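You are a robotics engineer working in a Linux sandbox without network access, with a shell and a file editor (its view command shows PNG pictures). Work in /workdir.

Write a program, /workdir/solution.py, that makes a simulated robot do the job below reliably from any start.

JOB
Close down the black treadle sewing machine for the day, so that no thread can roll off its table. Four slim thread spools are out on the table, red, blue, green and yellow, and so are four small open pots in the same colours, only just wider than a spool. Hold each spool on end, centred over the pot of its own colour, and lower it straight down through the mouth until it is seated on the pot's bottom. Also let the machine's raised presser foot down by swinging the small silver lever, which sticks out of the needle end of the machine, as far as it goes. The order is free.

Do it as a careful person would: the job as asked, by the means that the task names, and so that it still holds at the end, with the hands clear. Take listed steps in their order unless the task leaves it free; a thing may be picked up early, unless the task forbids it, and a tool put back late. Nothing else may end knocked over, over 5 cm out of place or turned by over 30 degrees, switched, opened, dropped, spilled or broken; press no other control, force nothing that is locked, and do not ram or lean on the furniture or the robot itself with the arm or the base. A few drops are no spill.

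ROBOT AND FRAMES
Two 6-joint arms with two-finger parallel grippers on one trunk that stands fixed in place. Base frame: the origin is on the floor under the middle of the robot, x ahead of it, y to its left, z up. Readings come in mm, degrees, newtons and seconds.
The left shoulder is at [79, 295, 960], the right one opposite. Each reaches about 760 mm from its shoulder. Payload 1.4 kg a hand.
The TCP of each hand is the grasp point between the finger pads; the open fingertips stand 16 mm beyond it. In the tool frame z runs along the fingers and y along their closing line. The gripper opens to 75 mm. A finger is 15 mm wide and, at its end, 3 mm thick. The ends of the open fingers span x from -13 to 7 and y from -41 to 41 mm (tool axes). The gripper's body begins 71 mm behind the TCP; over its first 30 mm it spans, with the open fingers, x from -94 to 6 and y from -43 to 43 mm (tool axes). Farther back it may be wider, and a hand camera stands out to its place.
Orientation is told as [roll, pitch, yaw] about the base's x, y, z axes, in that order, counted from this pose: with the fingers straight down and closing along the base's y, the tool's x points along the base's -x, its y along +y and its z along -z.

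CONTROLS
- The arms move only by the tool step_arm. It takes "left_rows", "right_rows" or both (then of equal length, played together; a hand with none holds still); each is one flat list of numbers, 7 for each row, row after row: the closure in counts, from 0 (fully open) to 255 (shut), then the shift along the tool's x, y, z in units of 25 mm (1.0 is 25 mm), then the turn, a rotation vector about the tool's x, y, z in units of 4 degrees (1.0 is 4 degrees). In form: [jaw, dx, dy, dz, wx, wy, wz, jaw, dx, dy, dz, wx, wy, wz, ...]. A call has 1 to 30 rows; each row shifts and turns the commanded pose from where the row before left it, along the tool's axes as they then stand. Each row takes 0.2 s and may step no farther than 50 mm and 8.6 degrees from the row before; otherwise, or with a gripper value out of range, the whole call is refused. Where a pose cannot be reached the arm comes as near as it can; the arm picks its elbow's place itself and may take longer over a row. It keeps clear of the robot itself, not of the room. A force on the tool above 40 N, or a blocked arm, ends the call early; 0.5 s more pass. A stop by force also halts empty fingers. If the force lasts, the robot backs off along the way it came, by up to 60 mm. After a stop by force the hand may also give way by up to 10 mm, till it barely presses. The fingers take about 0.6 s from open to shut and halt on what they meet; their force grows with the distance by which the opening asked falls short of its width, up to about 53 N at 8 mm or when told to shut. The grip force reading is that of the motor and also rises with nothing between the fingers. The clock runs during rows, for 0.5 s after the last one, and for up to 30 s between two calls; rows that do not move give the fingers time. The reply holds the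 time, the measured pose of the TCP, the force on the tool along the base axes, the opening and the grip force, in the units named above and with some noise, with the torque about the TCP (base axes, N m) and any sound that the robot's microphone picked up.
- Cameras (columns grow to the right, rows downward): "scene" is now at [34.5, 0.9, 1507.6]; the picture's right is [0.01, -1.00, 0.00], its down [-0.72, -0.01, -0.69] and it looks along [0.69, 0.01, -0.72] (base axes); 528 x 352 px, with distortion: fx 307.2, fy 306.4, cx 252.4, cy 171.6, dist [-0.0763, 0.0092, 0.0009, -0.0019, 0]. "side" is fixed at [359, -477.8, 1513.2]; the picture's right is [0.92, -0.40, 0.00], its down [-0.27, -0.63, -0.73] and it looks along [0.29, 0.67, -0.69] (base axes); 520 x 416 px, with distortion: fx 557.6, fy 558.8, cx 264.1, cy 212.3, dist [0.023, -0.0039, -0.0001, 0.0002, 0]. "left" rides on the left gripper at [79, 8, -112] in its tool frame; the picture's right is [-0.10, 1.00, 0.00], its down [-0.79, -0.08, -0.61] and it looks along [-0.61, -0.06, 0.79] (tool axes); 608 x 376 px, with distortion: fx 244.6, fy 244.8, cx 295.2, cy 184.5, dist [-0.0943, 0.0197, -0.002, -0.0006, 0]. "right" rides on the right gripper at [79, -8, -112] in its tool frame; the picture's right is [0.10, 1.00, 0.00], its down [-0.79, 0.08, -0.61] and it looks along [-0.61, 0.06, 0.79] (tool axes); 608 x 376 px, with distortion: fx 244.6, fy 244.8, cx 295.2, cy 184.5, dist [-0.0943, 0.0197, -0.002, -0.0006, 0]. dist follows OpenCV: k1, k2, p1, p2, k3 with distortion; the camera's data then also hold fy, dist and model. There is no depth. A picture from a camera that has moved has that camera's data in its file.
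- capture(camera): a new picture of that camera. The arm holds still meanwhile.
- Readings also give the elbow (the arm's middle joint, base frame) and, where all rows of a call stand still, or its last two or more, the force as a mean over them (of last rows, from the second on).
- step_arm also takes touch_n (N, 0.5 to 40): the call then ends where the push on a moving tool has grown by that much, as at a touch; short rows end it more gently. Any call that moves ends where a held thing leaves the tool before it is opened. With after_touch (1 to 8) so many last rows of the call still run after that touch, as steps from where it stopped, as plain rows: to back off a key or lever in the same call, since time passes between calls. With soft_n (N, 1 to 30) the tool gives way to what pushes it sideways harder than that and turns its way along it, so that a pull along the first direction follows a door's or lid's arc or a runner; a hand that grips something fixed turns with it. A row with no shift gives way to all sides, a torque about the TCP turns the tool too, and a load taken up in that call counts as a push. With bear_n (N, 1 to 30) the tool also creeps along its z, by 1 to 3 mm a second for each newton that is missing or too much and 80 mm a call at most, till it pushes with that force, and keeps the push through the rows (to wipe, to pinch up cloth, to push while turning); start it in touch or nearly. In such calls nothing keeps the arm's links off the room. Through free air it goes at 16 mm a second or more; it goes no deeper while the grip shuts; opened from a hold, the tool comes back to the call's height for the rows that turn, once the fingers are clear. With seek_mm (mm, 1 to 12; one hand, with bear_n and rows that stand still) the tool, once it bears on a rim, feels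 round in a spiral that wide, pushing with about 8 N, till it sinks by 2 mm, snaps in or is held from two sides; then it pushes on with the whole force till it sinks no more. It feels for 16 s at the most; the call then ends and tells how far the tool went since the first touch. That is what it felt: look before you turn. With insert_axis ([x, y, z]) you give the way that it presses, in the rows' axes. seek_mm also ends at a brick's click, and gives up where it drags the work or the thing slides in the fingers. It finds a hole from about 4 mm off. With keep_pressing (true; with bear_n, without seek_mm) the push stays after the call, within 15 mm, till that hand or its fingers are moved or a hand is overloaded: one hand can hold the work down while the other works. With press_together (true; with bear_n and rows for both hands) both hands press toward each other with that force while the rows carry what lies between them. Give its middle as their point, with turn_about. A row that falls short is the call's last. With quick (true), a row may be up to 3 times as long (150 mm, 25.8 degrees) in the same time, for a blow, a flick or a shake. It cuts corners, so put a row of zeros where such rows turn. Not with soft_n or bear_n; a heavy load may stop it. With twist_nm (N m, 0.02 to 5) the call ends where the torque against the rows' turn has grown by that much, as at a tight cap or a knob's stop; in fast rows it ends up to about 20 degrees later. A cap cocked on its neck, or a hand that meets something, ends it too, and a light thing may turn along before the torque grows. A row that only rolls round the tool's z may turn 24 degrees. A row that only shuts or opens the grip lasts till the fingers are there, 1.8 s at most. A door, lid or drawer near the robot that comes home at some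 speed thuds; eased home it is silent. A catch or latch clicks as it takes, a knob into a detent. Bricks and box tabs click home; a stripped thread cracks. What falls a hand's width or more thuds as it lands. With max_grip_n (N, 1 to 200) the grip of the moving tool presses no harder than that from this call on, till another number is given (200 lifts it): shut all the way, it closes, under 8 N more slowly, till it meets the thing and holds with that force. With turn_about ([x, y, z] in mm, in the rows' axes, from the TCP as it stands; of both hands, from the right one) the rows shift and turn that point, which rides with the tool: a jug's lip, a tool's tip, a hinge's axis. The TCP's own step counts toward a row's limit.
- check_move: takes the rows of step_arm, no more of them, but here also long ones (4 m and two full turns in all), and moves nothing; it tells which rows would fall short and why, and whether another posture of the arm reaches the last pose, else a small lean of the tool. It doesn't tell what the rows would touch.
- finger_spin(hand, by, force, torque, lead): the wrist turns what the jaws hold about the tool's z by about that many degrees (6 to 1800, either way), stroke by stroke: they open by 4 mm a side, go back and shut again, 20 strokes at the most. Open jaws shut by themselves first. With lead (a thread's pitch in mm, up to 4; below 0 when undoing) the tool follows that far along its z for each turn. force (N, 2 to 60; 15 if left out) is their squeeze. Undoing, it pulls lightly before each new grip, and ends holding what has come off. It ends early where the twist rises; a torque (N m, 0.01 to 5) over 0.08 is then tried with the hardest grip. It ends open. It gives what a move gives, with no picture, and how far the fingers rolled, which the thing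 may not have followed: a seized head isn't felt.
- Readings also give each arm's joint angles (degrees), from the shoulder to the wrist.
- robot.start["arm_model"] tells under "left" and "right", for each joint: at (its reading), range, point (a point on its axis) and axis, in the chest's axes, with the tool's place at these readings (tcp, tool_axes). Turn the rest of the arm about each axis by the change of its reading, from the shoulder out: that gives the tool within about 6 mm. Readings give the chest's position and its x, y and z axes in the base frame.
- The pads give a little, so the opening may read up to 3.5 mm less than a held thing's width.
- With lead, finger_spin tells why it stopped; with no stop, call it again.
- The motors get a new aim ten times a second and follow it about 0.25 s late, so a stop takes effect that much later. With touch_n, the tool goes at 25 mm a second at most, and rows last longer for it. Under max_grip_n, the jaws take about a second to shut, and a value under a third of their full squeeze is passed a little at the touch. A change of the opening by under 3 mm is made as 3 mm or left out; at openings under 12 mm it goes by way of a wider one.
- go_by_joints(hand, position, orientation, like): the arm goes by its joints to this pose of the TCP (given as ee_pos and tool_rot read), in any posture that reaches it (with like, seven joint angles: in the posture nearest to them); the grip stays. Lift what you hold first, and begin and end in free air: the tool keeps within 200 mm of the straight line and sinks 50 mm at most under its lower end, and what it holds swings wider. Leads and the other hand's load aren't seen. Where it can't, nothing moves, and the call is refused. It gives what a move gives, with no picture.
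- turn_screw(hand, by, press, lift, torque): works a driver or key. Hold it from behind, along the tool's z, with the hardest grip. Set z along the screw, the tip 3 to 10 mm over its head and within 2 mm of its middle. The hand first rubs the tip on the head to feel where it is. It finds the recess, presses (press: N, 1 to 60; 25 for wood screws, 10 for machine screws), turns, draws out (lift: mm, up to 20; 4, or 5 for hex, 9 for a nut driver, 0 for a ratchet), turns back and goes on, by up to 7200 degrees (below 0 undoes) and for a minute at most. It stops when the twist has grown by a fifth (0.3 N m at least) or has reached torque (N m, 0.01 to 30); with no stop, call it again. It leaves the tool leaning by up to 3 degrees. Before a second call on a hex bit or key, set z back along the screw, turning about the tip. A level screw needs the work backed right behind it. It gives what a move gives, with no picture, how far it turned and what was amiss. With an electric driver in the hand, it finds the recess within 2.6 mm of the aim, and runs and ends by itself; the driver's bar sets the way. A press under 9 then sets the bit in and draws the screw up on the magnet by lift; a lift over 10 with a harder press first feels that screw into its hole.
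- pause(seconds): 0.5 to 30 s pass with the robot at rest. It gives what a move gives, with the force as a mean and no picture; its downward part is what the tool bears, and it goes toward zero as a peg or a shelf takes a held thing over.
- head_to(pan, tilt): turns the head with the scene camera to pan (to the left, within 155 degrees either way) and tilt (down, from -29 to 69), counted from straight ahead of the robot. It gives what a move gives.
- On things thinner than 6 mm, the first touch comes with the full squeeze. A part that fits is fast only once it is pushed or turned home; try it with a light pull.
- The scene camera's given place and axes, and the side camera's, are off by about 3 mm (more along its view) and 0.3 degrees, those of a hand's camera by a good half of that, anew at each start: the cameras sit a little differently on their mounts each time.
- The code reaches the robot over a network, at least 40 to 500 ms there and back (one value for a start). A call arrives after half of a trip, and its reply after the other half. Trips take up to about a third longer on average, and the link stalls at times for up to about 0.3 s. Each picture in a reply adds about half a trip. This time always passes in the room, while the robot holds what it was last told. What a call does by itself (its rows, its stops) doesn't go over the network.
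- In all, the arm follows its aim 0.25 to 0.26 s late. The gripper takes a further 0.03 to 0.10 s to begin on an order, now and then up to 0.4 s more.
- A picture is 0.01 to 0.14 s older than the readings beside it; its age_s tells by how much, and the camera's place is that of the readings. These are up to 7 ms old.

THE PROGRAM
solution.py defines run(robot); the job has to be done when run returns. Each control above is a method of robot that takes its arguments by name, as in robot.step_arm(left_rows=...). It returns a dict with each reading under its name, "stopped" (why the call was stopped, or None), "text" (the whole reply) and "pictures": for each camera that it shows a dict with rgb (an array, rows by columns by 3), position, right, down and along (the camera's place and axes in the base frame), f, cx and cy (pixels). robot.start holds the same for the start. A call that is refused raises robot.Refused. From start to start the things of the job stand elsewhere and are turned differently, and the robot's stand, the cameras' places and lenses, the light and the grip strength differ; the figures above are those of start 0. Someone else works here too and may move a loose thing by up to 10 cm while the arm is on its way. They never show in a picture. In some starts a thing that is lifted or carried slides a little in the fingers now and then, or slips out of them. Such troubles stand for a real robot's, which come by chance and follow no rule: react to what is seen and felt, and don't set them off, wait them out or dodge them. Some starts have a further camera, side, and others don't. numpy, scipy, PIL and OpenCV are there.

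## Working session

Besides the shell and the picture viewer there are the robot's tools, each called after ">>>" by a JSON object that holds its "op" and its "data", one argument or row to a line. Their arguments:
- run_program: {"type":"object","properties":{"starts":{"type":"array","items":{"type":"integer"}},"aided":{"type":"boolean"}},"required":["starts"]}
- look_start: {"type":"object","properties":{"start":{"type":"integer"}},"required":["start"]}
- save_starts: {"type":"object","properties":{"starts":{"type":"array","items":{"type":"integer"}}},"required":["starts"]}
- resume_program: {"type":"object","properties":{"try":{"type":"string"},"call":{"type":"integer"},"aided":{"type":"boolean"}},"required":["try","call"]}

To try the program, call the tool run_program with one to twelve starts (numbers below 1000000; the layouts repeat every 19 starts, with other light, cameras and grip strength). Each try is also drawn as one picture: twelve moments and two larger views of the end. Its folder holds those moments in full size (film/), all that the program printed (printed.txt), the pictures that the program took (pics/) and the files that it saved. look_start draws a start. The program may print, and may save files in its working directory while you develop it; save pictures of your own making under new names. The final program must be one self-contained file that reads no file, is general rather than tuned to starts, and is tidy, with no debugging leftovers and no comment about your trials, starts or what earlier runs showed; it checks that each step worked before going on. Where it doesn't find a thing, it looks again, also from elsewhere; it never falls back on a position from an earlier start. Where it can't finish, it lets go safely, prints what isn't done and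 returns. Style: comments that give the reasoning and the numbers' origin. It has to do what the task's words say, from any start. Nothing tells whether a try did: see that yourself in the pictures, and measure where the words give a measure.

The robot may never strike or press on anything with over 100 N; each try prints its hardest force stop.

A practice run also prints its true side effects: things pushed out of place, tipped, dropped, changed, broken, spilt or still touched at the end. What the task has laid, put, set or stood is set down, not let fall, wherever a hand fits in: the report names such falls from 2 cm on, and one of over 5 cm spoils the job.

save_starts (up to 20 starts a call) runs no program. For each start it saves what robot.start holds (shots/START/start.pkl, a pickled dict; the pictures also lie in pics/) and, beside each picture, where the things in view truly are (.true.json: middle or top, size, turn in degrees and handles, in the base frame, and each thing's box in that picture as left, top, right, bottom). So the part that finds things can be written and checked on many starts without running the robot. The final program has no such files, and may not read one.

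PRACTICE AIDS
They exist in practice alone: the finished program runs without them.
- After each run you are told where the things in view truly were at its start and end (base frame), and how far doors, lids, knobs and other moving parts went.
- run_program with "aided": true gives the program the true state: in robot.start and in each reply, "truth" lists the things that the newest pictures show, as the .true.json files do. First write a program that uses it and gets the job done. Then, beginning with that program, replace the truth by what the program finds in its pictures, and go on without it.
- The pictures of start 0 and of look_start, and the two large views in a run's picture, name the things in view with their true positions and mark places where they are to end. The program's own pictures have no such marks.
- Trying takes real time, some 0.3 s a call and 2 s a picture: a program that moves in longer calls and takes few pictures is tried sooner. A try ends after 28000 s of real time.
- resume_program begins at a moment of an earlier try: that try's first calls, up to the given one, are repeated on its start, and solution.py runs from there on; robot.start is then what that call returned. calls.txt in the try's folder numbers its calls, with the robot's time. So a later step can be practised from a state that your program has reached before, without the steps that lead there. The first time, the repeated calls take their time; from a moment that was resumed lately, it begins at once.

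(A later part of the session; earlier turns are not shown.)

```bash
cd /workdir && cat src/a_geometry.py src/b_arm.py src/c_picture.py
```

```text
"""Put four thread spools into their pots and let the sewing machine's presser foot down.

The arms' readings are some millimetres and degrees off, and a spool has only about 1 mm of
play in its pot. So one Kalman filter holds the places of the things together with the errors
of the arms and cameras, and every picture corrects it by the outlines of the things in view.
The arms move in short legs with a look after each. Units are mm, degrees and newtons.
"""
import contextlib
import functools
import itertools

import cv2
import numpy as np

UP = np.array([0.0, 0.0, 1.0])

# ---------------------------------------------------------------------------- the things
# Sizes measured on the things themselves. Round things are given as rings (radius, height).
TABLE = 760.0
TABLE_HUE = np.array([0.05, -0.17])  # log of red and of blue to green, under a neutral camera
COLOURS = ("red", "blue", "green", "yellow")
SPOOL_R, SPOOL_H = 12.5, 56.0
POT_R, POT_H, POT_FLOOR = 17.0, 38.0, 4.0
RINGS = {
    "spool": np.array([[9.4, 3.0], [12.35, 6.2], [12.35, 50.2], [9.4, 53.5]]),  # the thread
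    "core": np.array([[6.5, 53.0], [6.5, 56.0]]),                             # its pale tube
    "pot": np.array([[15.5, 0.6], [16.45, 38.3]]),
}
MOUTH_R = 15.2
GRIP_POINT = np.array([0, 0, 46.0])  # where the pads have a spool
JAR_R, JAR_MOUTH_R, JAR_H = 63.0, 50.0, 254.0

# The machine's frame lies on the table under the lever's pivot: x runs along the machine to
# the hand wheel, y to its back. Boxes are (lowest corner, highest corner).
BED_X, BED_Y, BED_H = (-33.0, 343.0), (-117.0, 63.0), 3.0
GOLD_ROWS_Y = (-103.0, 49.0)
TABLE_FRONT = -300.0
BARE_TABLE = np.array(list(itertools.product(range(-200, 250, 12), range(-280, -130, 12), [0.0])))
MACHINE_BOXES = np.array([
    [[-33, -117, 0], [343, 63, 5]],      # bed
    [[120, -115, 0], [200, -55, 20]],    # bobbin on its slide
    [[20, -48, 0], [48, -2, 87]],        # needle and presser foot
    [[9, -52, 87], [55, 8, 230]],        # head
    [[17, -78, 114], [50, -52, 200]],    # tension knob and take-up arm
    [[55, -55, 130], [400, 10, 235]],    # arm and hand wheel
    [[235, -75, 0], [345, 30, 200]],     # pillar and stitch dial
    [[-135, 5, 0], [-30, 150, 80]],      # ball of rags
    [[-15, -76, 64], [4, 5, 135]],       # the lever, wherever it stands
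], float)
# The lever turns about x. With the foot down its paddle lies level, this far from the pivot;
# with the foot raised it is swung down by 50 degrees.
PIVOT, PADDLE = np.array([-6.0, 0, 114]), np.array([0, -63.2, 16.5])
PADDLE_HALF, LEVER_SWING = np.array([8, 11, 3.0]), 50.0


class Trouble(Exception):
    """A step did not work; the text says what was seen or felt."""


# ---------------------------------------------------------------------------- poses
def unit(v):
    return v / (np.linalg.norm(v, axis=-1, keepdims=True) + 1e-12)


def ramp(x, low, high):
    return np.clip((x - low) / (high - low), 0, 1)


def turn(vector):
    """Rotation matrix of a rotation vector in degrees."""
    return cv2.Rodrigues(np.radians(np.asarray(vector, float)))[0]


def frame(position, rotation=np.eye(3)):
    pose = np.eye(4)
    pose[:3, :3], pose[:3, 3] = rotation, position
    return pose


def inverse(pose):
    return frame(-pose[:3, :3].T @ pose[:3, 3], pose[:3, :3].T)


def twist(v):
    """Pose of a shift and a rotation vector."""
    return frame(v[:3], turn(v[3:]))


def untwist(pose):
    r = pose[:3, :3]
    sine = np.array([r[2, 1] - r[1, 2], r[0, 2] - r[2, 0], r[1, 0] - r[0, 1]]) / 2
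    angle = np.arctan2(np.linalg.norm(sine), (np.trace(r) - 1) / 2)
    return np.r_[pose[:3, 3], np.degrees(angle) * sine / max(np.linalg.norm(sine), 1e-15)]


def apply(pose, points):
    return points @ pose[:3, :3].T + pose[:3, 3]


def shifted(pose, by):
    return frame(pose[:3, 3] + by, pose[:3, :3])


def turn_onto(a, b):
    """The least rotation that takes direction a to direction b."""
    axis = np.cross(a, b)
    return turn(unit(axis) * np.degrees(np.arctan2(np.linalg.norm(axis), a @ b)))


def jacobian(function, x, columns):
    base = function(x)
    result = np.zeros((len(base), len(x)))
    for k in columns:
        nudged = x.copy()
        nudged[k] += 1e-3
        result[:, k] = (function(nudged) - base) / 1e-3
    return base, result


FINGERS_DOWN = np.diag([-1.0, 1.0, -1.0])
LENS = {"left": np.array([79.0, 8, -112]), "right": np.array([79.0, -8, -112])}  # tool frame

# Edges that a hand's camera sees against the room, in the tool frame, with y counted from the pad.
FINGER_OUTLINE = np.array([[-34.5, 0, -22.7], [-19.6, 0, -2.7], [-0.7, 0, 16.2], [7.2, 1.2, 15.8],
                           [7.2, 5.7, -9.5], [7.2, 22.6, -50.1], [7.2, 23, -64.7]])
RACK_EDGE = np.array([[7.2, -34, -64.2], [7.2, -17, -64.2], [7.2, 0, -64.2]])


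def hand_axes(yaw, pitch):
    """Tool axes with the closing line level and the fingers raised by pitch towards yaw."""
    return turn([0, 0, yaw]) @ turn([0, -pitch, 0]) @ FINGERS_DOWN


def hand_points(side, opening):
    """Points over the hand's surface in the tool frame, by part, for this opening."""
    def box(xs, ys, zs):
        return np.array(list(itertools.product(xs, ys, zs)), float)

    def finger(sign):  # a wedge, 3 mm thick at its end and 25 mm thick at its root
        return np.vstack([
            box(np.linspace(7, -10 - 60 * t, 2 + int(3 * t)),
                sign * (opening / 2 + np.array([0, 3 + 22 * t])), [16 - 76 * t])
            for t in np.linspace(0, 1, 8)])

    return {
        "finger": finger(1), "other finger": finger(-1),
        "body": box(np.linspace(-94, 6, 5), np.linspace(-43, 43, 5), (-66, -101)),
        "wrist": box((-90, -44, -10), (-36, 0, 36), (-135, -170, -210, -250)),
        "camera": LENS[side] + box((-10, 8, 26), (-18, 0, 18), (-26, -8, 10)),
    }


# ---------------------------------------------------------------------------- the arms
class Arm:
    """Kinematics of one arm, and moves by joint angles as they are read."""

    # Link sizes from robot.start["arm_model"].
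    SHOULDER, UPPER, FORE, FORE_RISE, WRIST, HAND, HAND_OFFSET = 20, 264, 245, 60, 74, 166.4, 44
    STIFFNESS = np.array([80, 80, 80, 10, 10, 10.0])  # N m a radian, from torque against lag
    JOINTS = [0, 1, 3, 4, 5, 6]  # the readings hold a seventh joint that is not there

    def __init__(self, robot, side):
        self.robot, self.side = robot, side
        self.sign = 1 if side == "left" else -1
        self.base = np.round(robot.start["chest position"]) + [60, 300 * self.sign, 0]
        self.limits = np.array(robot.start["arm_model"][side]["range"])[self.JOINTS]
        # Friction: a joint comes to rest this far short of its command (moving down, moving
        # up). Measured in small steps, and kept up to date from every free move.
        self.lead = np.array([[-0.26, -1.03, -0.42, -0.38, -0.38, -0.3],
                              [0.26, 0.7, 0.3, 0.42, 0.38, 0.3]])
        self.jaw, self.partner, self.sounds = 0, None, ""
        self.read(robot.start)
        self.command = self.q.copy()
        picture = Picture(robot.start["pictures"][side])
        axes = (inverse(self.fk(self.q)) @ picture.pose)[:3, :3]
        self.mount = frame(picture.lens(self, axes), axes)

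    def fk(self, q):
        q = np.radians(q)
        out = np.array([np.cos(q[0]), -self.sign * np.sin(q[0]), 0])
        left = np.array([-out[1], out[0], 0])

        def dipped(angle):
            return np.cos(angle) * out - np.sin(angle) * UP

        dip = q[1] + q[2] - np.pi / 2
        along, across = dipped(dip + q[3]), dipped(dip + q[3] - np.pi / 2)
        wrist = (self.base + self.SHOULDER * out + self.UPPER * dipped(q[1] - np.pi / 2)
                 + self.FORE * dipped(dip) + self.FORE_RISE * dipped(dip - np.pi / 2)
                 + self.WRIST * along)
        z = np.sin(q[4]) * along - self.sign * np.cos(q[4]) * left
        level = np.sin(q[4]) * left + self.sign * np.cos(q[4]) * along
        y = np.cos(q[5]) * level - self.sign * np.sin(q[5]) * across
        x = -np.cos(q[5]) * across - self.sign * np.sin(q[5]) * level
        return frame(wrist + self.HAND * z + self.HAND_OFFSET * x, np.array([x, y, z]).T)

    def ik(self, pose):
        """Joint angles with the elbow up; beyond its reach the arm is laid straight."""
        x, y, z = pose[:3, :3].T
        wrist = pose[:3, 3] - self.HAND * z - self.HAND_OFFSET * x - self.base
        azimuth = np.arctan2(wrist[1], wrist[0])
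        out = np.array([np.cos(azimuth), np.sin(azimuth), 0])
        left = np.array([-out[1], out[0], 0])
        along = unit(z - (z @ left) * left)
        across = (along @ out) * UP - along[2] * out
        level = left * (z @ along) - along * (z @ left)
        reach = wrist - self.WRIST * along - self.SHOULDER * out
        span, fore = np.linalg.norm(reach), np.hypot(self.FORE, self.FORE_RISE)
        bend = np.arccos(np.clip((span ** 2 - self.UPPER ** 2 - fore ** 2)
                                 / (2 * self.UPPER * fore), -1, 1))
        shoulder = (np.arctan2(reach @ out, reach[2])
                    - np.arctan2(fore * np.sin(bend), self.UPPER + fore * np.cos(bend)))
        elbow = bend + np.arctan2(self.FORE_RISE, self.FORE)
        return np.degrees([
            -self.sign * azimuth, shoulder, elbow,
            np.arctan2(-along[2], along @ out) - shoulder - elbow + np.pi / 2,
            np.pi / 2 + self.sign * np.arcsin(z @ left),
            self.sign * np.arctan2(-y @ across, y @ level)])

    def heading(self):
        """Directions as rows: outward in the plane of the shoulder and elbow, to the left, up."""
        return turn([0, 0, -self.sign * self.q[0]]).T

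    def slack(self, q):
        """Degrees left to the nearest joint stop, or to an elbow too straight to hold still."""
        return min((q - self.limits[:, 0]).min(), (self.limits[:, 1] - q).min(), (q[2] - 28) / 2)

    def straining(self, q, force):
        """The command under which the TCP, if held at q, pushes with this force."""
        metres = np.degrees(jacobian(lambda v: self.fk(v)[:3, 3] / 1000, q, range(6))[1])
        return q + np.degrees(force @ metres / self.STIFFNESS)

    def read(self, reply):
        roll, pitch, yaw = reply[self.side + "_tool_rot"]
        axes = turn([0, 0, yaw]) @ turn([0, pitch, 0]) @ turn([roll, 0, 0]) @ FINGERS_DOWN
        # Angles and pose are each rounded to a tenth; together they give the joints more finely.
        pose = frame(reply[self.side + "_ee_pos"], axes)
        q = np.array(reply[self.side + "_joint angles"])[self.JOINTS]
        miss, J = jacobian(lambda v: untwist(inverse(pose) @ self.fk(v)) * np.repeat([0.4, 0.8], 3),
                           q, range(6))
        self.q = q - np.linalg.solve(J.T @ J + np.eye(6), J.T @ miss)
        self.opening = reply[self.side + "_grip_width"]

    def hear(self, reply):
        self.read(reply)
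        self.partner.read(reply)
        self.sounds += str(reply.get("heard", ""))
        return reply

    def send(self, aims, **options):
        """Play these joint commands, one a row. Returns why the call was stopped, or None."""
        commands = []
        for start, end in zip([self.command, *aims], aims):  # a row may step 50 mm, 8.6 degrees
            step = untwist(inverse(self.fk(start)) @ self.fk(end))
            parts = 1 + int(max(np.linalg.norm(step[:3]) / 42, np.linalg.norm(step[3:]) / 7))
            commands += list(np.linspace(start, end, parts + 1)[1:])
        for first in range(0, len(commands), 30):
            rows, last = [], self.fk(self.command)
            for q in commands[first:first + 30]:
                pose = self.fk(q)
                step = untwist(inverse(last) @ pose) / [25, 25, 25, 4, 4, 4]
                rows += [self.jaw] + step.tolist()
                last = pose
            reply = self.hear(self.robot.step_arm(**{self.side + "_rows": rows}, **options))
            if reply["stopped"]:
                self.command = self.q.copy()
                return reply["stopped"]
            self.command = q
        return None

    def follow(self, path, free=True, **options):
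        """Go through these joint angles. Each command runs ahead by its joint's friction; that
        lead is put on gently, lest the joint jump, and taken off at the end, lest it creep."""
        path = np.array([self.q] * 2 + list(path) + [path[-1]])
        ways = np.sign(np.diff(path, axis=0, prepend=[self.q]).round(6))
        for k in range(len(ways) - 2, -1, -1):  # before a joint moves, and after it has stopped
            ways[k] = np.where(ways[k], ways[k], ways[k + 1])
        for k in range(1, len(ways)):
            ways[k] = np.where(ways[k], ways[k], ways[k - 1])
        rest, band = self.lead.mean(axis=0), (self.lead[1] - self.lead[0]) / 2
        commands, share, start = [], np.zeros(6), self.q
        for q, way in zip(path, ways):
            share += np.clip(way - share, -0.5, 0.5)
            commands.append(q + rest + share * band)
        stopped = self.send(commands + [path[-1] + rest], **options)
        if free and not stopped:
            for j in np.flatnonzero(way * (path[-1] - start) > 0.1):
                side = int(way[j] > 0)
                self.lead[side, j] += 0.25 * np.clip(path[-1, j] - self.q[j], -0.4, 0.4)
        return stopped

    def nudged(self, point, way):
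        """Joint angles that shift a point of the tool (outward, to the left, up). Each joint that
        moves at all comes to rest a little off, so shoulder and elbow alone work in their plane,
        and the wrist's roll, with its short lever, alone across it."""
        J = jacobian(lambda q: self.heading() @ apply(self.fk(q), point), self.q, (1, 2, 5))[1]
        return self.q + np.linalg.pinv(J) @ way

    def go(self, pose):
        """Go to a pose as it is read. This also makes the command known exactly."""
        r = pose[:3, :3] @ FINGERS_DOWN
        angles = [np.arctan2(r[2, 1], r[2, 2]), -np.arcsin(r[2, 0]), np.arctan2(r[1, 0], r[0, 0])]
        self.hear(self.robot.go_by_joints(
            hand=self.side, position=pose[:3, 3].tolist(), orientation=np.degrees(angles).tolist(),
            like=np.insert(self.ik(pose), 2, 0).tolist()))
        self.command = self.ik(pose)

    def grip(self, opening, force=None):
        """Set the opening in mm; with a force, shut on what is there (about a second)."""
        self.jaw = int(round(255 * (1 - min(opening, 75) / 75)))
        options = {"max_grip_n": force} if force else {}
        return self.send([self.command] * (7 if force else 3), **options)


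# ---------------------------------------------------------------------------- pictures
def picture_pose(data):
    u, _, vt = np.linalg.svd(np.array([data["right"], data["down"], data["along"]], float).T)
    return frame(data["position"], u @ vt)


def ring_points(rings):
    angles = np.linspace(0, 2 * np.pi, 24, endpoint=False)
    return np.array([[r * np.cos(a), r * np.sin(a), h] for r, h in rings for a in angles])


def probes(radius, heights, arcs):
    """Points on the edge of a round thing's colour as a camera sees it. A row holds the point
    (to the side, to the back, along the axis) and the edge's normal (to the side, upward)."""
    return np.array([[s * radius, 0, h, s, 0] for s in (-1, 1) for h in heights]
                    + [[r * np.cos(a), back * r * np.sin(a), h, up * back * np.cos(a), up * np.sin(a)]
                       for r, h, back, up in arcs for a in np.radians([50, 77, 103, 130])])


SHAPES = {kind: ring_points(rings) for kind, rings in RINGS.items()}
# At its top a spool's colour ends before the pale tube, a pot's behind the mouth.
PROBES = {"spool": probes(12.2, (9, 17, 25, 33, 41), ((11, 5, -1, -1), (6.5, 53.5, -1, 1))),
          "pot": probes(16.2, (8, 15, 22, 29, 36), ((15.5, 2, -1, -1), (16.4, 38, 1, 1)))}


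class Picture:
    """One picture with its lens, and maps of how well each pixel has each colour."""

    def __init__(self, data):
        self.data, self.pose = data, picture_pose(data)
        rgb = np.asarray(data["rgb"], np.float32)
        self.height, self.width = rgb.shape[:2]
        self.rgb = cv2.GaussianBlur(rgb, (0, 0), 0.7)
        self.logs = np.log(self.rgb + 8)
        # Log ratios of red and of blue to green hardly change with light and shade.
        self.hue = self.logs[..., [0, 2]] - self.logs[..., [1]]
        self.maps = {}

    def cast(self, points):
        """The camera's colour cast, from points of the bare table; None if too few show."""
        pixels = self.project(points)[None]
        pale = self.sample(self.logs, pixels)[0].min(axis=1) > 4.3
        if pale.sum() >= 40:
            return np.median(self.sample(self.hue, pixels)[0][pale], axis=0) - TABLE_HUE
        return None

    def balance(self, cast):
        """The limits lie between the cream table, the greys and the things' palest faces."""
        a, b = np.moveaxis(self.hue - np.float32(cast), 2, 0)
        self.maps = {
            "red": ramp(a, 0.2, 0.4) * ramp(a + b, 0.02, 0.2),
            "blue": ramp(b - a, 0.08, 0.25) * ramp(b, 0.01, 0.1),
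            "green": ramp(-a, 0.03, 0.14) * ramp(-b, -0.13, -0.04),
            "yellow": ramp(-b, 0.3, 0.46) * ramp(-a, -0.42, -0.3) * ramp(a, -0.12, -0.02),
            "dark": -self.logs.mean(axis=2),
        }

    def project(self, points):
        """Pixels of points in the camera's frame; those far outside the view go to (-99, -99)."""
        z = np.maximum(points[..., 2], 1.0)
        x, y = points[..., 0] / z, points[..., 1] / z
        r2 = x * x + y * y
        k1, k2, p1, p2, k3 = self.data.get("dist", np.zeros(5))
        gain = 1 + r2 * (k1 + r2 * (k2 + r2 * k3))
        u = self.data["f"] * (x * gain + 2 * p1 * x * y + p2 * (r2 + 2 * x * x)) + self.data["cx"]
        v = (self.data.get("fy", self.data["f"])
             * (y * gain + p1 * (r2 + 2 * y * y) + 2 * p2 * x * y) + self.data["cy"])
        return np.where(((r2 < 9) & (z > 1))[..., None], np.stack([u, v], -1), -99.0)

    @staticmethod
    def sample(image, pixels, smooth=cv2.INTER_LINEAR):
        """Values at an array (rows, columns, 2) of pixels; zero outside the picture."""
        return cv2.remap(image, pixels.astype(np.float32), None, smooth)

    def cover(self, points):
        """Mask of the convex hull of points in the camera's frame."""
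        mask = np.zeros((self.height, self.width), np.uint8)
        pixels = self.project(points)
        pixels = pixels[pixels[:, 0] != -99]
        if len(pixels) > 2:
            cv2.fillConvexPoly(mask, cv2.convexHull(pixels.round().astype(np.int32)), 1)
        return mask

    def outline(self, pose, kind):
        """Points along the silhouette of a round thing, in its frame, and their normals."""
        points = SHAPES[kind]
        pixels = self.project(apply(pose, points))
        if (pixels[:, 0] == -99).any():
            return np.zeros((0, 3)), np.zeros((0, 2))
        hull = cv2.convexHull(pixels.astype(np.float32), returnPoints=False)[:, 0]
        sides = pixels[np.roll(hull, -1)] - pixels[hull]
        ends = np.r_[0, np.cumsum(np.linalg.norm(sides, axis=1) + 1e-9)]
        along = np.linspace(0, ends[-1], min(120, int(ends[-1] / 1.5) + 1), endpoint=False)
        k = np.searchsorted(ends, along, "right") - 1
        part = ((along - ends[k]) / (ends[k + 1] - ends[k]))[:, None]
        return (points[hull[k]] * (1 - part) + points[np.roll(hull, -1)[k]] * part,
                unit(sides[k, ::-1] * [1, -1]))

    def curve(self, pose, points, tangents, outward):
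        """Normals in the picture of a fixed edge, given by points in the thing's frame."""
        pixels = self.project(apply(pose, points))
        normals = unit(self.project(apply(pose, points + tangents)) - pixels)[:, ::-1] * [1, -1]
        away = self.project(apply(pose, points + outward)) - pixels
        return points, normals * np.sign((normals * away).sum(axis=1))[:, None]

    def edges(self, colour, pixels, normals, reach):
        """Offset along each normal of the sharp edge where the colour ends (nan for none), and
        whether that tells anything: before a ground of the same colour no edge is to be had."""
        t = np.arange(-reach - 6, reach + 6.01, 0.5)
        lines = pixels[:, None] + t[None, :, None] * normals[:, None]
        rgb = self.sample(self.rgb, lines, cv2.INTER_CUBIC)
        member = self.sample(self.maps[colour], lines)
        k = np.arange(12, len(t) - 12)
        # A glossy side pales towards its rim, so the colour is sought up to 6 px inside.
        drop = np.clip(np.max([member[:, k - j] for j in (3, 6, 9, 12)], axis=0)
                       - np.mean([member[:, k + j] for j in (3, 4, 5, 6)], axis=0), 0, 1)
        slope = np.zeros(member.shape)
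        slope[:, 1:-1] = np.linalg.norm(rgb[:, 2:] - rgb[:, :-2], axis=2)
        peak = (slope[:, k] >= slope[:, k - 1]) & (slope[:, k] > slope[:, k + 1])
        sharp = np.clip(slope[:, k] - (slope[:, k - 4] + slope[:, k + 4]) / 2, 0, None)
        score = (drop * np.sqrt(sharp) * peak * (slope[:, k] > 4) * (drop > 0.35)
                 * np.exp(-(t[k] / reach) ** 2))
        row, best = np.arange(len(pixels)), k[score.argmax(axis=1)]
        a, b, c = (slope[row, best + j] for j in (-1, 0, 1))
        offset = t[best] + 0.25 * (a - c) / np.minimum(a - 2 * b + c, -1e-6)
        found = score.max(axis=1) > 0
        return np.where(found, offset, np.nan), found | (member[:, t > reach + 3].mean(axis=1) < 0.5)

    def match(self, kind, colour, feet, axes, clear):
        """For many guesses of a thing's foot and axis in the camera's frame: by how much more
        the colour lies just inside the silhouette than just outside (1 at best), and the share
        of the silhouette that is in clear view."""
        table = PROBES[kind]
        view = feet + axes * table[:, 2].mean()
        pixel = np.linalg.norm(view, axis=1)[:, None, None] / self.data["f"]
        side = unit(np.cross(axes, view))
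        up = unit(np.cross(view, side))
        back = np.cross(side, axes) * np.sign((np.cross(side, axes) * up).sum(axis=1))[:, None]
        points = feet[:, None] + table[:, :3] @ np.stack([side, back, axes], 1)
        normals = table[:, 3:] @ np.stack([side, up], 1)
        # Blur against the pale table eats into the colour, so the inner margin is the wider.
        inside = self.project(points - normals * np.maximum(2.4, 2.4 * pixel))
        outside = self.project(points + normals * np.maximum(2.0, 1.2 * pixel))
        shown = self.sample(clear, inside) * self.sample(clear, outside)
        gain = self.sample(self.maps[colour], inside) - self.sample(self.maps[colour], outside)
        return (gain * shown).sum(axis=1) / (shown.sum(axis=1) + 2), shown.mean(axis=1)

    def lens(self, arm, axes):
        """Where this hand's camera truly sits in the tool frame. It is up to 5 mm from its given
        place, which the outline of the open fingers tells to within a millimetre."""
        lines = [(FINGER_OUTLINE, 1), (FINGER_OUTLINE, -1), (RACK_EDGE, arm.sign)]
        pieces = np.array([(np.linspace(a, b, 12)[1:-1] + [0, arm.opening / 2, 0]) * [1, sign, 1]
                           for line, sign in lines for a, b in zip(line, line[1:])])
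        best = given = LENS[arm.side]
        along = np.gradient(self.project((pieces - given) @ axes), axis=1).reshape(-1, 2)
        for step, margin in ((1.5, 2.5), (0.5, 1.3), (0.15, 1)):
            guesses = best + step * np.array(list(itertools.product(range(-5, 6), repeat=3)))
            pixels = self.project((pieces.reshape(-1, 3) - guesses[:, None]) @ axes)
            one, other = (self.sample(self.logs, pixels + unit(along)[:, ::-1] * [way, -way])
                          for way in (margin, -margin))
            contrast = np.tanh(np.linalg.norm(one - other, axis=2) / 1.5).mean(axis=1)
            best = guesses[(contrast - 4e-4 * ((guesses - given) ** 2).sum(axis=1)).argmax()]
        return best

    def overhead(self, camera, image, xs, ys, z):
        """The image laid out on the level plane at height z, with x along its rows."""
        x, y = np.meshgrid(xs, ys)
        points = np.stack([x, y, np.full(x.shape, z)], -1)
        return self.sample(image, self.project(apply(inverse(camera), points)))
```

```bash
cd /workdir && cat src/d_world.py src/e_survey.py
```

```text
# ---------------------------------------------------------------------------- the estimate
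class Thing:
    """A spool, a pot or the machine. Its pose is anchor, then six entries of the state. The
    anchor is in the base frame, or in that of the holding arm's camera, or of the pot it is in."""

    def __init__(self, kind, colour, first):
        self.kind, self.colour, self.state = kind, colour, np.arange(first, first + 6)
        self.name = "machine" if kind == "machine" else f"{colour} {kind}"
        self.lose()

    def lose(self):
        self.anchor = self.holder = self.pot = None

    @property
    def known(self):
        return self.anchor is not None and (self.pot is None or self.pot.known)


class World:
    """Kalman filter over the errors of the robot's readings and the poses of the things."""

    # Standard deviations, from comparing the joint readings with poses fitted to pictures.
    OFFSET = np.array([0.7, 0.7, 0.7, 1.5, 2.5, 3.0])     # each joint's steady error
    PLAY = np.array([0.1, 0.15, 0.15, 0.3, 0.35, 0.35])   # its backlash and flex,
    PLAY_TRAVEL = np.array([2, 8, 8, 8, 2, 2.0])          # renewed over this much travel
    MOUNT = np.array([1, 1, 1, 0.4, 0.4, 0.4])
    HEAD = np.array([2.5, 2.5, 4, 0.3, 0.3, 0.3])
    STANDING = np.array([1, 1, 0, 0, 0, 0.0])

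    def __init__(self, robot, arms):
        self.robot, self.arms = robot, arms
        self.head = np.arange(6)
        self.errors = {"left": np.arange(6, 24).reshape(3, 6),    # offset, play, mount
                       "right": np.arange(24, 42).reshape(3, 6)}
        self.spools = {c: Thing("spool", c, 42 + 6 * k) for k, c in enumerate(COLOURS)}
        self.pots = {c: Thing("pot", c, 66 + 6 * k) for k, c in enumerate(COLOURS)}
        self.machine = Thing("machine", "dark", 90)
        self.jar = None
        # Blur lets the pale table eat into every outline, by about 0.4 px as the camera may be.
        self.swelling = {"scene": 96, "left": 97, "right": 98}
        arm = np.r_[self.OFFSET, self.PLAY, self.MOUNT]
        self.x = np.r_[np.zeros(96), [-0.4] * 3]
        self.P = np.diag(np.r_[self.HEAD, arm, arm, np.zeros(54), [0.2] * 3] ** 2)
        self.last_q = {side: arm.q for side, arm in arms.items()}
        self.random = np.random.default_rng(0)
        self.casts = dict.fromkeys(("scene", *arms), (0, 0))
        self.picture = None

    @property
    def things(self):
        return [t for t in (*self.spools.values(), *self.pots.values()) if t.known]

    # ---- poses under a state
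    def camera(self, name, x=None):
        x = self.x if x is None else x
        if name == "scene":
            return self.picture.pose @ twist(x[self.head])
        arm, (offset, play, mount) = self.arms[name], x[self.errors[name]]
        return arm.fk(arm.q + offset + play) @ arm.mount @ twist(mount)

    def tool(self, arm):
        """Where the TCP truly is: the fingers are taken to sit rigidly before the camera."""
        return self.camera(arm.side) @ inverse(arm.mount)

    def joints_for(self, arm, pose):
        """The joint readings at which the TCP truly has this pose."""
        offset, play, mount = self.x[self.errors[arm.side]]
        return arm.ik(pose @ arm.mount @ inverse(arm.mount @ twist(mount))) - offset - play

    def tool_at(self, arm, q):
        offset, play, mount = self.x[self.errors[arm.side]]
        return arm.fk(q + offset + play) @ arm.mount @ twist(mount) @ inverse(arm.mount)

    def pose(self, thing, x=None):
        x = self.x if x is None else x
        pose = thing.anchor @ twist(x[thing.state])
        if thing.pot:
            return self.pose(thing.pot, x) @ pose
        return self.camera(thing.holder, x) @ pose if thing.holder else pose

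    def foot(self, thing):
        return self.pose(thing)[:3, 3]

    def on_table(self, points, margin=4):
        """Which points lie over the open table before and beside the machine."""
        x, y, _ = apply(inverse(self.pose(self.machine)), points).T
        free = (y < BED_Y[0] - margin) | ((x < BED_X[0] - margin) & (y < 20))
        if self.jar is not None:
            free &= np.linalg.norm((points - self.jar)[:, :2], axis=1) > JAR_R
        return free & (abs(x) < 420) & (y > TABLE_FRONT + margin)

    # ---- changes of the state
    def place(self, thing, pose, spread):
        """Start a thing's estimate afresh at this pose in the base frame."""
        thing.lose()
        thing.anchor = pose
        self.x[thing.state] = 0
        self.P[thing.state, :] = self.P[:, thing.state] = 0
        self.loosen(thing, spread)

    def seat(self, spool):
        """Let a spool stand in its pot, at a height that the next looks have to confirm."""
        self.place(spool, frame(POT_FLOOR * UP), [0.8, 0.8, 4, 1.5, 1.5, 0])
        spool.pot = self.pots[spool.colour]

    def loosen(self, thing, spread):
        """Allow for a move by this much. A held spool swings about the grip."""
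        ways = np.eye(6) * spread
        if thing.holder:
            ways[:3] += np.cross(GRIP_POINT, np.radians(ways[3:]), axisb=0, axisc=0)
        self.P[np.ix_(thing.state, thing.state)] += ways @ ways.T

    def attach(self, thing, side):
        """Let a thing ride with a hand, keeping what is known of its pose. Its y axis is
        turned along the closing line, so that its ways of sliding are entries of the state."""
        self.follow_arms()
        pose = self.pose(thing)
        y = pose[:3, :3].T @ self.tool(self.arms[side])[:3, 1]
        spin = twist(np.r_[0, 0, 0, 0, 0, np.degrees(np.arctan2(-y[0], y[1]))])
        anchor = inverse(self.camera(side)) @ pose @ spin

        def in_hand(x):
            return untwist(inverse(self.camera(side, x) @ anchor) @ self.pose(thing, x) @ spin)

        change = np.eye(len(self.x))
        change[thing.state] = jacobian(in_hand, self.x, self.columns(side, [thing]))[1]
        self.P = change @ self.P @ change.T
        self.x[thing.state] = 0
        thing.anchor, thing.holder = anchor, side

    def follow_arms(self):
        for side, arm in self.arms.items():
            keep = np.exp(-abs(arm.q - self.last_q[side]) / self.PLAY_TRAVEL)
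            play = self.errors[side][1]
            self.x[play] *= keep
            self.P[play, :] *= keep[:, None]
            self.P[:, play] *= keep
            self.P[play, play] += (1 - keep ** 2) * self.PLAY ** 2
            self.last_q[side] = arm.q

    def columns(self, name, things):
        """The entries of the state that bear on this camera's view of these things."""
        sides = {name, *(t.holder for t in things)} & set(self.arms)
        parts = ([self.head] * (name == "scene") + [self.errors[s].ravel() for s in sides]
                 + [t.state for t in things] + [t.pot.state for t in things if t.pot])
        return [k for k in np.concatenate(parts) if self.P[k, k] > 0]

    # ---- looking
    def capture(self, name):
        self.name = name
        self.picture = Picture(self.robot.capture(camera=name)["pictures"][name])
        self.follow_arms()
        if self.machine.known:
            cast = self.picture.cast(apply(self.seen_from(self.machine), BARE_TABLE))
            self.casts[name] = self.casts[name] if cast is None else cast
        self.picture.balance(self.casts[name])
        self.blocked = np.zeros((self.picture.height, self.picture.width), np.uint8)
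        for side, arm in self.arms.items():
            view = inverse(self.camera(name)) @ self.tool(arm)
            for part, points in hand_points(side, arm.opening).items():
                if side != name or part in ("finger", "other finger", "body"):
                    self.blocked |= self.picture.cover(apply(view, points))

    def seen_from(self, thing, x=None):
        return inverse(self.camera(self.name, x)) @ self.pose(thing, x)

    def clear_views(self, x):
        """For each thing, the pixels where neither a hand nor another thing spoils its edge."""
        poses = {t: self.seen_from(t, x) for t in self.things}
        covers = {t: self.picture.cover(apply(p, SHAPES[t.kind])) for t, p in poses.items()}
        far = {t: np.linalg.norm(apply(p, 25 * UP)) for t, p in poses.items()}
        views = {}
        for thing in (*self.spools.values(), *self.pots.values(), self.machine):
            hidden = self.blocked * (thing.holder != self.name)
            for other, cover in covers.items():
                if other is not thing and (far[other] < far.get(thing, np.inf)
                                           or other.colour == thing.colour):
                    hidden = hidden | cover
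            hidden = cv2.dilate(hidden.astype(np.uint8), np.ones((5, 5), np.uint8))
            hidden[:4], hidden[-4:], hidden[:, :4], hidden[:, -4:] = 1, 1, 1, 1
            views[thing] = 1 - hidden.astype(np.float32)
        return views

    def contours(self, thing, pose, clear):
        """The edges to look for: (map, points in the thing's frame, normals in the picture)."""
        picture, found = self.picture, []
        if thing.kind == "machine":  # the front and the left edge of the black bed
            for ends, along, out in (
                    ([[BED_X[0] + 5, BED_Y[0], 1], [230, BED_Y[0], 1]], [1, 0, 0], [0, -1, 0]),
                    ([[BED_X[0], BED_Y[0] + 5, 1], [BED_X[0], -10, 1]], [0, 1, 0], [-1, 0, 0])):
                found.append(("dark", *picture.curve(pose, np.linspace(*ends, 40), along, out)))
        else:
            found.append((thing.colour, *picture.outline(pose, thing.kind)))
        eye = inverse(pose)[:3, 3]
        if thing.kind == "spool":  # the pale tube breaks the coloured outline
            clear = clear * (1 - cv2.dilate(picture.cover(apply(pose, SHAPES["core"])),
                                            np.ones((3, 3), np.uint8)))
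        if thing.kind == "pot" and self.name != "scene" and eye[2] - POT_H > 0.2 * np.hypot(*eye[:2]):
            angles = np.arctan2(eye[1], eye[0]) + np.linspace(-1, 1, 20)  # the mouth's near edge
            out = np.stack([np.cos(angles), np.sin(angles), 0 * angles], 1)
            found.append(("dark", *picture.curve(pose, MOUTH_R * out + POT_H * UP,
                                                 np.cross(UP, out), out)))
        for colour, points, normals in found:
            if len(points):
                pixels = picture.project(apply(pose, points))
                shown = picture.sample(clear, pixels[None])[0] > 0.5
                if shown.sum() >= 5:
                    yield colour, points[shown], normals[shown], pixels[shown]

    def fit(self, things, x, reaches):
        """Iterated update by the things' edges, beginning at x. Returns the new state, its
        covariance, and for each thing in view the counts of edge points (fitting, sought)."""
        picture, views = self.picture, self.clear_views(x)
        for reach in reaches:
            H, gradient, counts = np.zeros(self.P.shape), np.zeros(len(x)), {}
            for thing in things:
                pose = self.seen_from(thing, x)
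                parts = [(points, normals, *picture.edges(colour, pixels, normals, reach))
                         for colour, points, normals, pixels
                         in self.contours(thing, pose, views[thing])]
                if not parts:
                    continue
                points, normals, offsets, telling = (np.concatenate(p) for p in zip(*parts))
                offsets -= x[self.swelling[self.name]]
                counts[thing] = (int((abs(offsets) < 1.5).sum()), int(telling.sum()))
                if np.isfinite(offsets).sum() < max(5, 0.25 * telling.sum()):
                    continue
                weights = np.nan_to_num(1 / (1 + (offsets / (0.35 * reach)) ** 2)) / 0.8 ** 2
                by_pose = jacobian(lambda v: (picture.project(apply(pose @ twist(v), points))
                                              * normals).sum(axis=1), np.zeros(6), range(6))[1]
                J = by_pose @ jacobian(lambda y: untwist(inverse(pose) @ self.seen_from(thing, y)),
                                       x, self.columns(self.name, [thing]))[1]
                J[:, self.swelling[self.name]] = 1
                # Errors that a whole outline shares: a shift and a swelling by gloss and blur,
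                # a little of its size, and a width, a taper and a length that depend on its
                # facets. In its own hand's camera a spool shows the same errors every time.
                round_thing, along = thing.kind != "machine", points[:, 2] / 25 - 1
                width = 0.015 * (by_pose[:, :2] * points[:, :2]).sum(axis=1) * round_thing
                shape = np.column_stack([np.full(len(points), 0.3), width, width * along,
                                         0.3 * by_pose[:, 2] * along * round_thing])
                shared = np.column_stack([0.25 * normals, shape * (4 if thing.holder == self.name else 1),
                                          0.003 * by_pose[:, :3] @ inverse(pose)[:3, 3]])
                weighted = shared * weights[:, None]
                W = np.diag(weights) - weighted @ np.linalg.solve(
                    shared.T @ weighted + np.eye(shared.shape[1]), weighted.T)
                H += J.T @ W @ J
                gradient += J.T @ W @ np.nan_to_num(offsets)
            P = np.linalg.solve(np.eye(len(x)) + self.P @ H, self.P)
            x = self.x + P @ (H @ (x - self.x) + gradient)
        return x, (P + P.T) / 2, counts

    def aim(self, things):
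        """The state whose hand camera lays the things best over their colours: a random search
        within the camera's uncertainty, for where that is too wide for the search for edges."""
        camera = self.camera(self.name)
        _, J = jacobian(lambda x: untwist(inverse(camera) @ self.camera(self.name, x)),
                        self.x, self.columns(self.name, []))
        spread = J @ self.P @ J.T
        root, best = np.linalg.cholesky(spread), np.zeros(6)
        if np.trace(spread[3:, 3:]) < 1.5 ** 2:
            return self.x
        whole = np.ones((self.picture.height, self.picture.width), np.float32)
        for width, count in ((1.3, 3000), (0.4, 600), (0.15, 400)):
            guesses = best + width * self.random.standard_normal((count, 6))
            guesses[0] = best
            moves = np.array([inverse(twist(root @ g)) for g in guesses])
            total = -0.02 * (guesses ** 2).sum(axis=1)
            for thing in things:
                poses = moves @ self.seen_from(thing)
                total += self.picture.match(thing.kind, thing.colour, poses[:, :3, 3],
                                            poses[:, :3, 2], whole)[0]
            best = guesses[total.argmax()]
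        return self.x + self.P @ J.T @ np.linalg.solve(spread, root @ best)

    def best_of(self, thing, poses, clear, x=None):
        """Scores of guesses at a thing's pose in the base frame."""
        poses = inverse(self.camera(self.name, x)) @ poses
        score, shown = self.picture.match(thing.kind, thing.colour, poses[:, :3, 3],
                                          poses[:, :3, 2], clear)
        return score * (shown > 0.3)

    @staticmethod
    def grid(centre, half, step):
        """Upright poses on a square grid round a point."""
        ticks = np.arange(-half, half + step / 2, step)
        poses = np.tile(frame(centre), (len(ticks) ** 2, 1, 1))
        poses[:, :2, 3] += list(itertools.product(ticks, ticks))
        return poses

    def refit(self, thing, x, pose, spread):
        """Fit one thing alone, as if moved by this spread, from this pose and with the camera as
        x has it. Changes nothing; returns its counts of edge points and its part of the state."""
        kept = self.x, self.P
        self.x, self.P, start = x, np.zeros(self.P.shape), x.copy()
        self.loosen(thing, spread)
        start[thing.state] = untwist(twist(x[thing.state]) @ inverse(self.pose(thing, x)) @ pose)
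        fitted, _, counts = self.fit([thing], start, (8, 5, 3, 2))
        self.x, self.P = kept
        return *counts.get(thing, (0, 0)), fitted[thing.state]

    def recheck(self, thing, x, clear, good, sought):
        """Do a thing's edges fit plainly better somewhere else? Then let it have moved there."""
        pose, gone = self.pose(thing, x), good < 0.45 * sought
        if thing.holder:  # it may slide along itself, or swing about the grip near its top
            grip, spread = frame(GRIP_POINT), [2.5, 0.5, 5, 1, 7, 0]
            guesses = np.array([pose @ grip @ twist([ahead, 0, up, 0, swing, 0]) @ inverse(grip)
                                for ahead in (-6, -3, 0, 3, 6) for up in range(-16, 9, 2)
                                for swing in range(-24, 25, 4)])
        else:
            guesses, spread = self.grid(pose[:3, 3], 120 if gone else 21, 3), 50 * self.STANDING
            guesses = guesses[self.on_table(guesses[:, :3, 3]) | (not gone)]
        scores = self.best_of(thing, np.r_[[pose], guesses], clear, x)[1:]
        starts = [pose] + [guesses[k] for k in np.argsort(scores)[-1:] if scores[k] > 0.5]
        # An outline must not fit better merely by hiding behind something.
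        share, state = max(((fits / max(shown, 0.8 * sought, 25), state) for fits, shown, state
                            in (self.refit(thing, x, start, spread) for start in starts)),
                           key=lambda fit: fit[0])
        if share < max(0.65, good / sought + 0.15):
            return False
        self.loosen(thing, spread)
        x[thing.state] = state
        return True

    def look(self, name):
        """Take a picture and correct the estimate. Returns the things that were seen and those
        that were in clear view but not there."""
        self.capture(name)
        for thing in self.things:  # a held spool may creep; the rest only sway on their facets
            self.loosen(thing, [0.1, 0.05, 0.3, 0.1, 0.4, 0] if thing.holder
                        else 0.05 * self.STANDING)
        standing = [t for t in self.things if not t.holder]
        x = self.x if name == "scene" else self.aim(standing)
        things = self.things + [self.machine] * self.machine.known
        x, P, counts = self.fit(things, x, (9, 6, 4, 2.5, 2))
        views = self.clear_views(x)
        moved = [t for t, (good, sought) in counts.items()
                 if t is not self.machine and not t.pot and t.holder in (None, name)
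                 and sought >= 18 and good < 0.78 * sought
                 and self.recheck(t, x, views[t], good, sought)]
        if moved:
            x, P, counts = self.fit(things, x, (7, 5, 3.5, 2.5, 2))
        seen = {t for t, (good, sought) in counts.items() if good >= max(8, 0.45 * sought)}
        missing = {t for t, (good, sought) in counts.items() if sought >= 25 and good < 0.3 * sought}
        if missing:  # stray edges near a thing that is not there must not bend the estimate
            x, P, _ = self.fit([t for t in things if t not in missing], x, (4, 2.5, 2))
        self.x, self.P = x, P
        return seen, missing


# ---------------------------------------------------------------------------- the survey
def find_machine(world):
    """Pose of the machine in the head's picture, or None: a black bed edged with two rows of
    gold diamonds, with pale table before it and at its needle end."""
    picture, step = world.picture, 4.0
    xs, ys = np.arange(100, 1500, step), np.arange(-900, 900, step)
    light = -picture.maps["dark"] + np.percentile(picture.maps["dark"], 10)
    gold = picture.maps["yellow"]
    black, pale = ramp(-light, 0.6, 1.1) * (1 - gold), ramp(light, -0.8, -0.4)
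    layers = [picture.overhead(world.camera("scene"), layer.astype(np.float32), xs, ys,
                               TABLE + BED_H) for layer in (black, pale, gold)]
    half = 400
    x, y = np.meshgrid(*[np.arange(-half, half + 1, step)] * 2)
    best = (0.0, None)
    for yaw in range(-180, 1, 3):  # its front faces the robot
        axes = turn([0, 0, yaw])
        u, w = x * axes[0, 0] + y * axes[1, 0], x * axes[0, 1] + y * axes[1, 1]

        def patch(us, ws):
            inside = ((u > us[0]) & (u < us[1]) & (w > ws[0]) & (w < ws[1])).astype(np.float32)
            return inside / inside.sum()

        rows = sum(patch((-15, 335), (row - 4, row + 4)) for row in GOLD_ROWS_Y)
        beside = sum(patch((-15, 335), (row - 18, row - 10)) for row in GOLD_ROWS_Y)
        inner = patch((BED_X[0], 0), (-95, 0)) + patch((0, 330), (-95, -60))
        outer = (patch((BED_X[0] - 25, BED_X[0] - 3), (BED_Y[0], -20))
                 + patch((BED_X[0], 240), (BED_Y[0] - 22, BED_Y[0] - 3)))
        score = sum(cv2.matchTemplate(layer, model, cv2.TM_CCORR) for layer, model
                    in zip(layers, ((inner - outer) / 4, (outer - inner) / 4, (rows - beside) / 2)))
        row, column = np.unravel_index(score.argmax(), score.shape)
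        if score.max() > best[0]:
            best = (score.max(), frame([xs[column] + half, ys[row] + half, TABLE], axes))
    return best[1] if best[0] > 0.82 else None


def find_jar(world):
    """Foot of the tall clear jar, or None. It shows by its mouth, a thin bright ring."""
    picture, step = world.picture, 2.0
    xs, ys = np.arange(200, 1200, step), np.arange(-750, 750, step)
    light = picture.overhead(world.camera("scene"), -picture.maps["dark"], xs, ys, TABLE + JAR_H)
    light = cv2.GaussianBlur(light, (0, 0), 0.8)
    votes = np.zeros(light.shape, np.float32)
    angles = np.linspace(0, 2 * np.pi, 32, endpoint=False)
    for angle in angles:
        def at(radius):
            move = np.float32([[1, 0, -radius * np.cos(angle) / step],
                               [0, 1, -radius * np.sin(angle) / step]])
            return cv2.warpAffine(light, move, light.shape[::-1])
        votes += ramp(at(JAR_MOUTH_R) - np.maximum(at(JAR_MOUTH_R - 8), at(JAR_MOUTH_R + 8)),
                      0, 0.1) / len(angles)
    row, column = np.unravel_index(votes.argmax(), votes.shape)
    return np.array([xs[column], ys[row], TABLE]) if votes.max() > 0.45 else None


def find_standing(world, thing):
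    """Score and pose of the likeliest place of a spool or pot that stands on the table.
    The things themselves score 0.6 to 0.9, look-alikes under 0.5."""
    picture, view = world.picture, inverse(world.camera(world.name))

    def at(name, feet, height):
        pixels = picture.project(apply(view, feet + height * UP))
        return np.concatenate([picture.sample(picture.maps[name], part[None])[0]
                               for part in np.array_split(pixels, 10)])

    poses = world.grid([620, 0, TABLE], 440, 2.5)
    poses = poses[world.on_table(poses[:, :3, 3])]
    poses = poses[at(thing.colour, poses[:, :3, 3], 22) > 0.3][:30000]
    if world.jar is not None:  # it holds coloured thread, which seems to stand behind it
        eye = inverse(view)[:3, 3]
        rays, jar = (poses[:, :3, 3] - eye)[:, :2], (world.jar - eye)[:2]
        nearest = np.clip(rays @ jar / (rays ** 2).sum(axis=1), 0, 1)[:, None] * rays
        poses = poses[np.linalg.norm(nearest - jar, axis=1) > JAR_R]
    for other in world.things:
        if other is not thing and other.pot is not thing:
            poses = poses[np.linalg.norm(poses[:, :3, 3] - world.foot(other), axis=1) > 22]
    if len(poses) < 10:
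        return 0, None
    scores = world.best_of(thing, poses, world.clear_views(world.x)[thing])
    # From above, a spool shows an even side and its pale tube, a pot its dark inside.
    wall, upper, mouth, top = (at("dark", poses[:, :3, 3], h) for h in (2, 28, POT_H, SPOOL_H))
    if thing.kind == "spool":
        likeness = ramp(upper - top, 0, 0.35) * ramp(wall - upper, -0.45, -0.15)
    elif world.spools[thing.colour].pot:
        likeness = 1.3  # the spool in it hides the mouth and a quarter of the outline
    else:
        likeness = ramp(mouth - wall, -0.35, 0)
    scores = scores * (0.3 + 0.7 * likeness)
    return scores.max(), poses[scores.argmax()]


def find_things(world):
    """Find in the newest picture what has no place yet. A pot may pass for its spool and the
    other way round, so both orders of finding them are tried."""
    for colour in COLOURS:
        wanted = [t for t in (world.pots[colour], world.spools[colour]) if t.anchor is None]
        tried = []
        for order in itertools.permutations(wanted):
            found = []
            for thing in order:
                score, pose = find_standing(world, thing)
                if score > 0.52:
                    world.place(thing, pose, 0)
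                    found.append((score, thing, pose))
            tried.append(found)
            for thing in order:
                thing.lose()
        for _, thing, pose in max(tried, key=lambda found: sum(f[0] for f in found)):
            world.place(thing, pose, 7 * World.STANDING)
```

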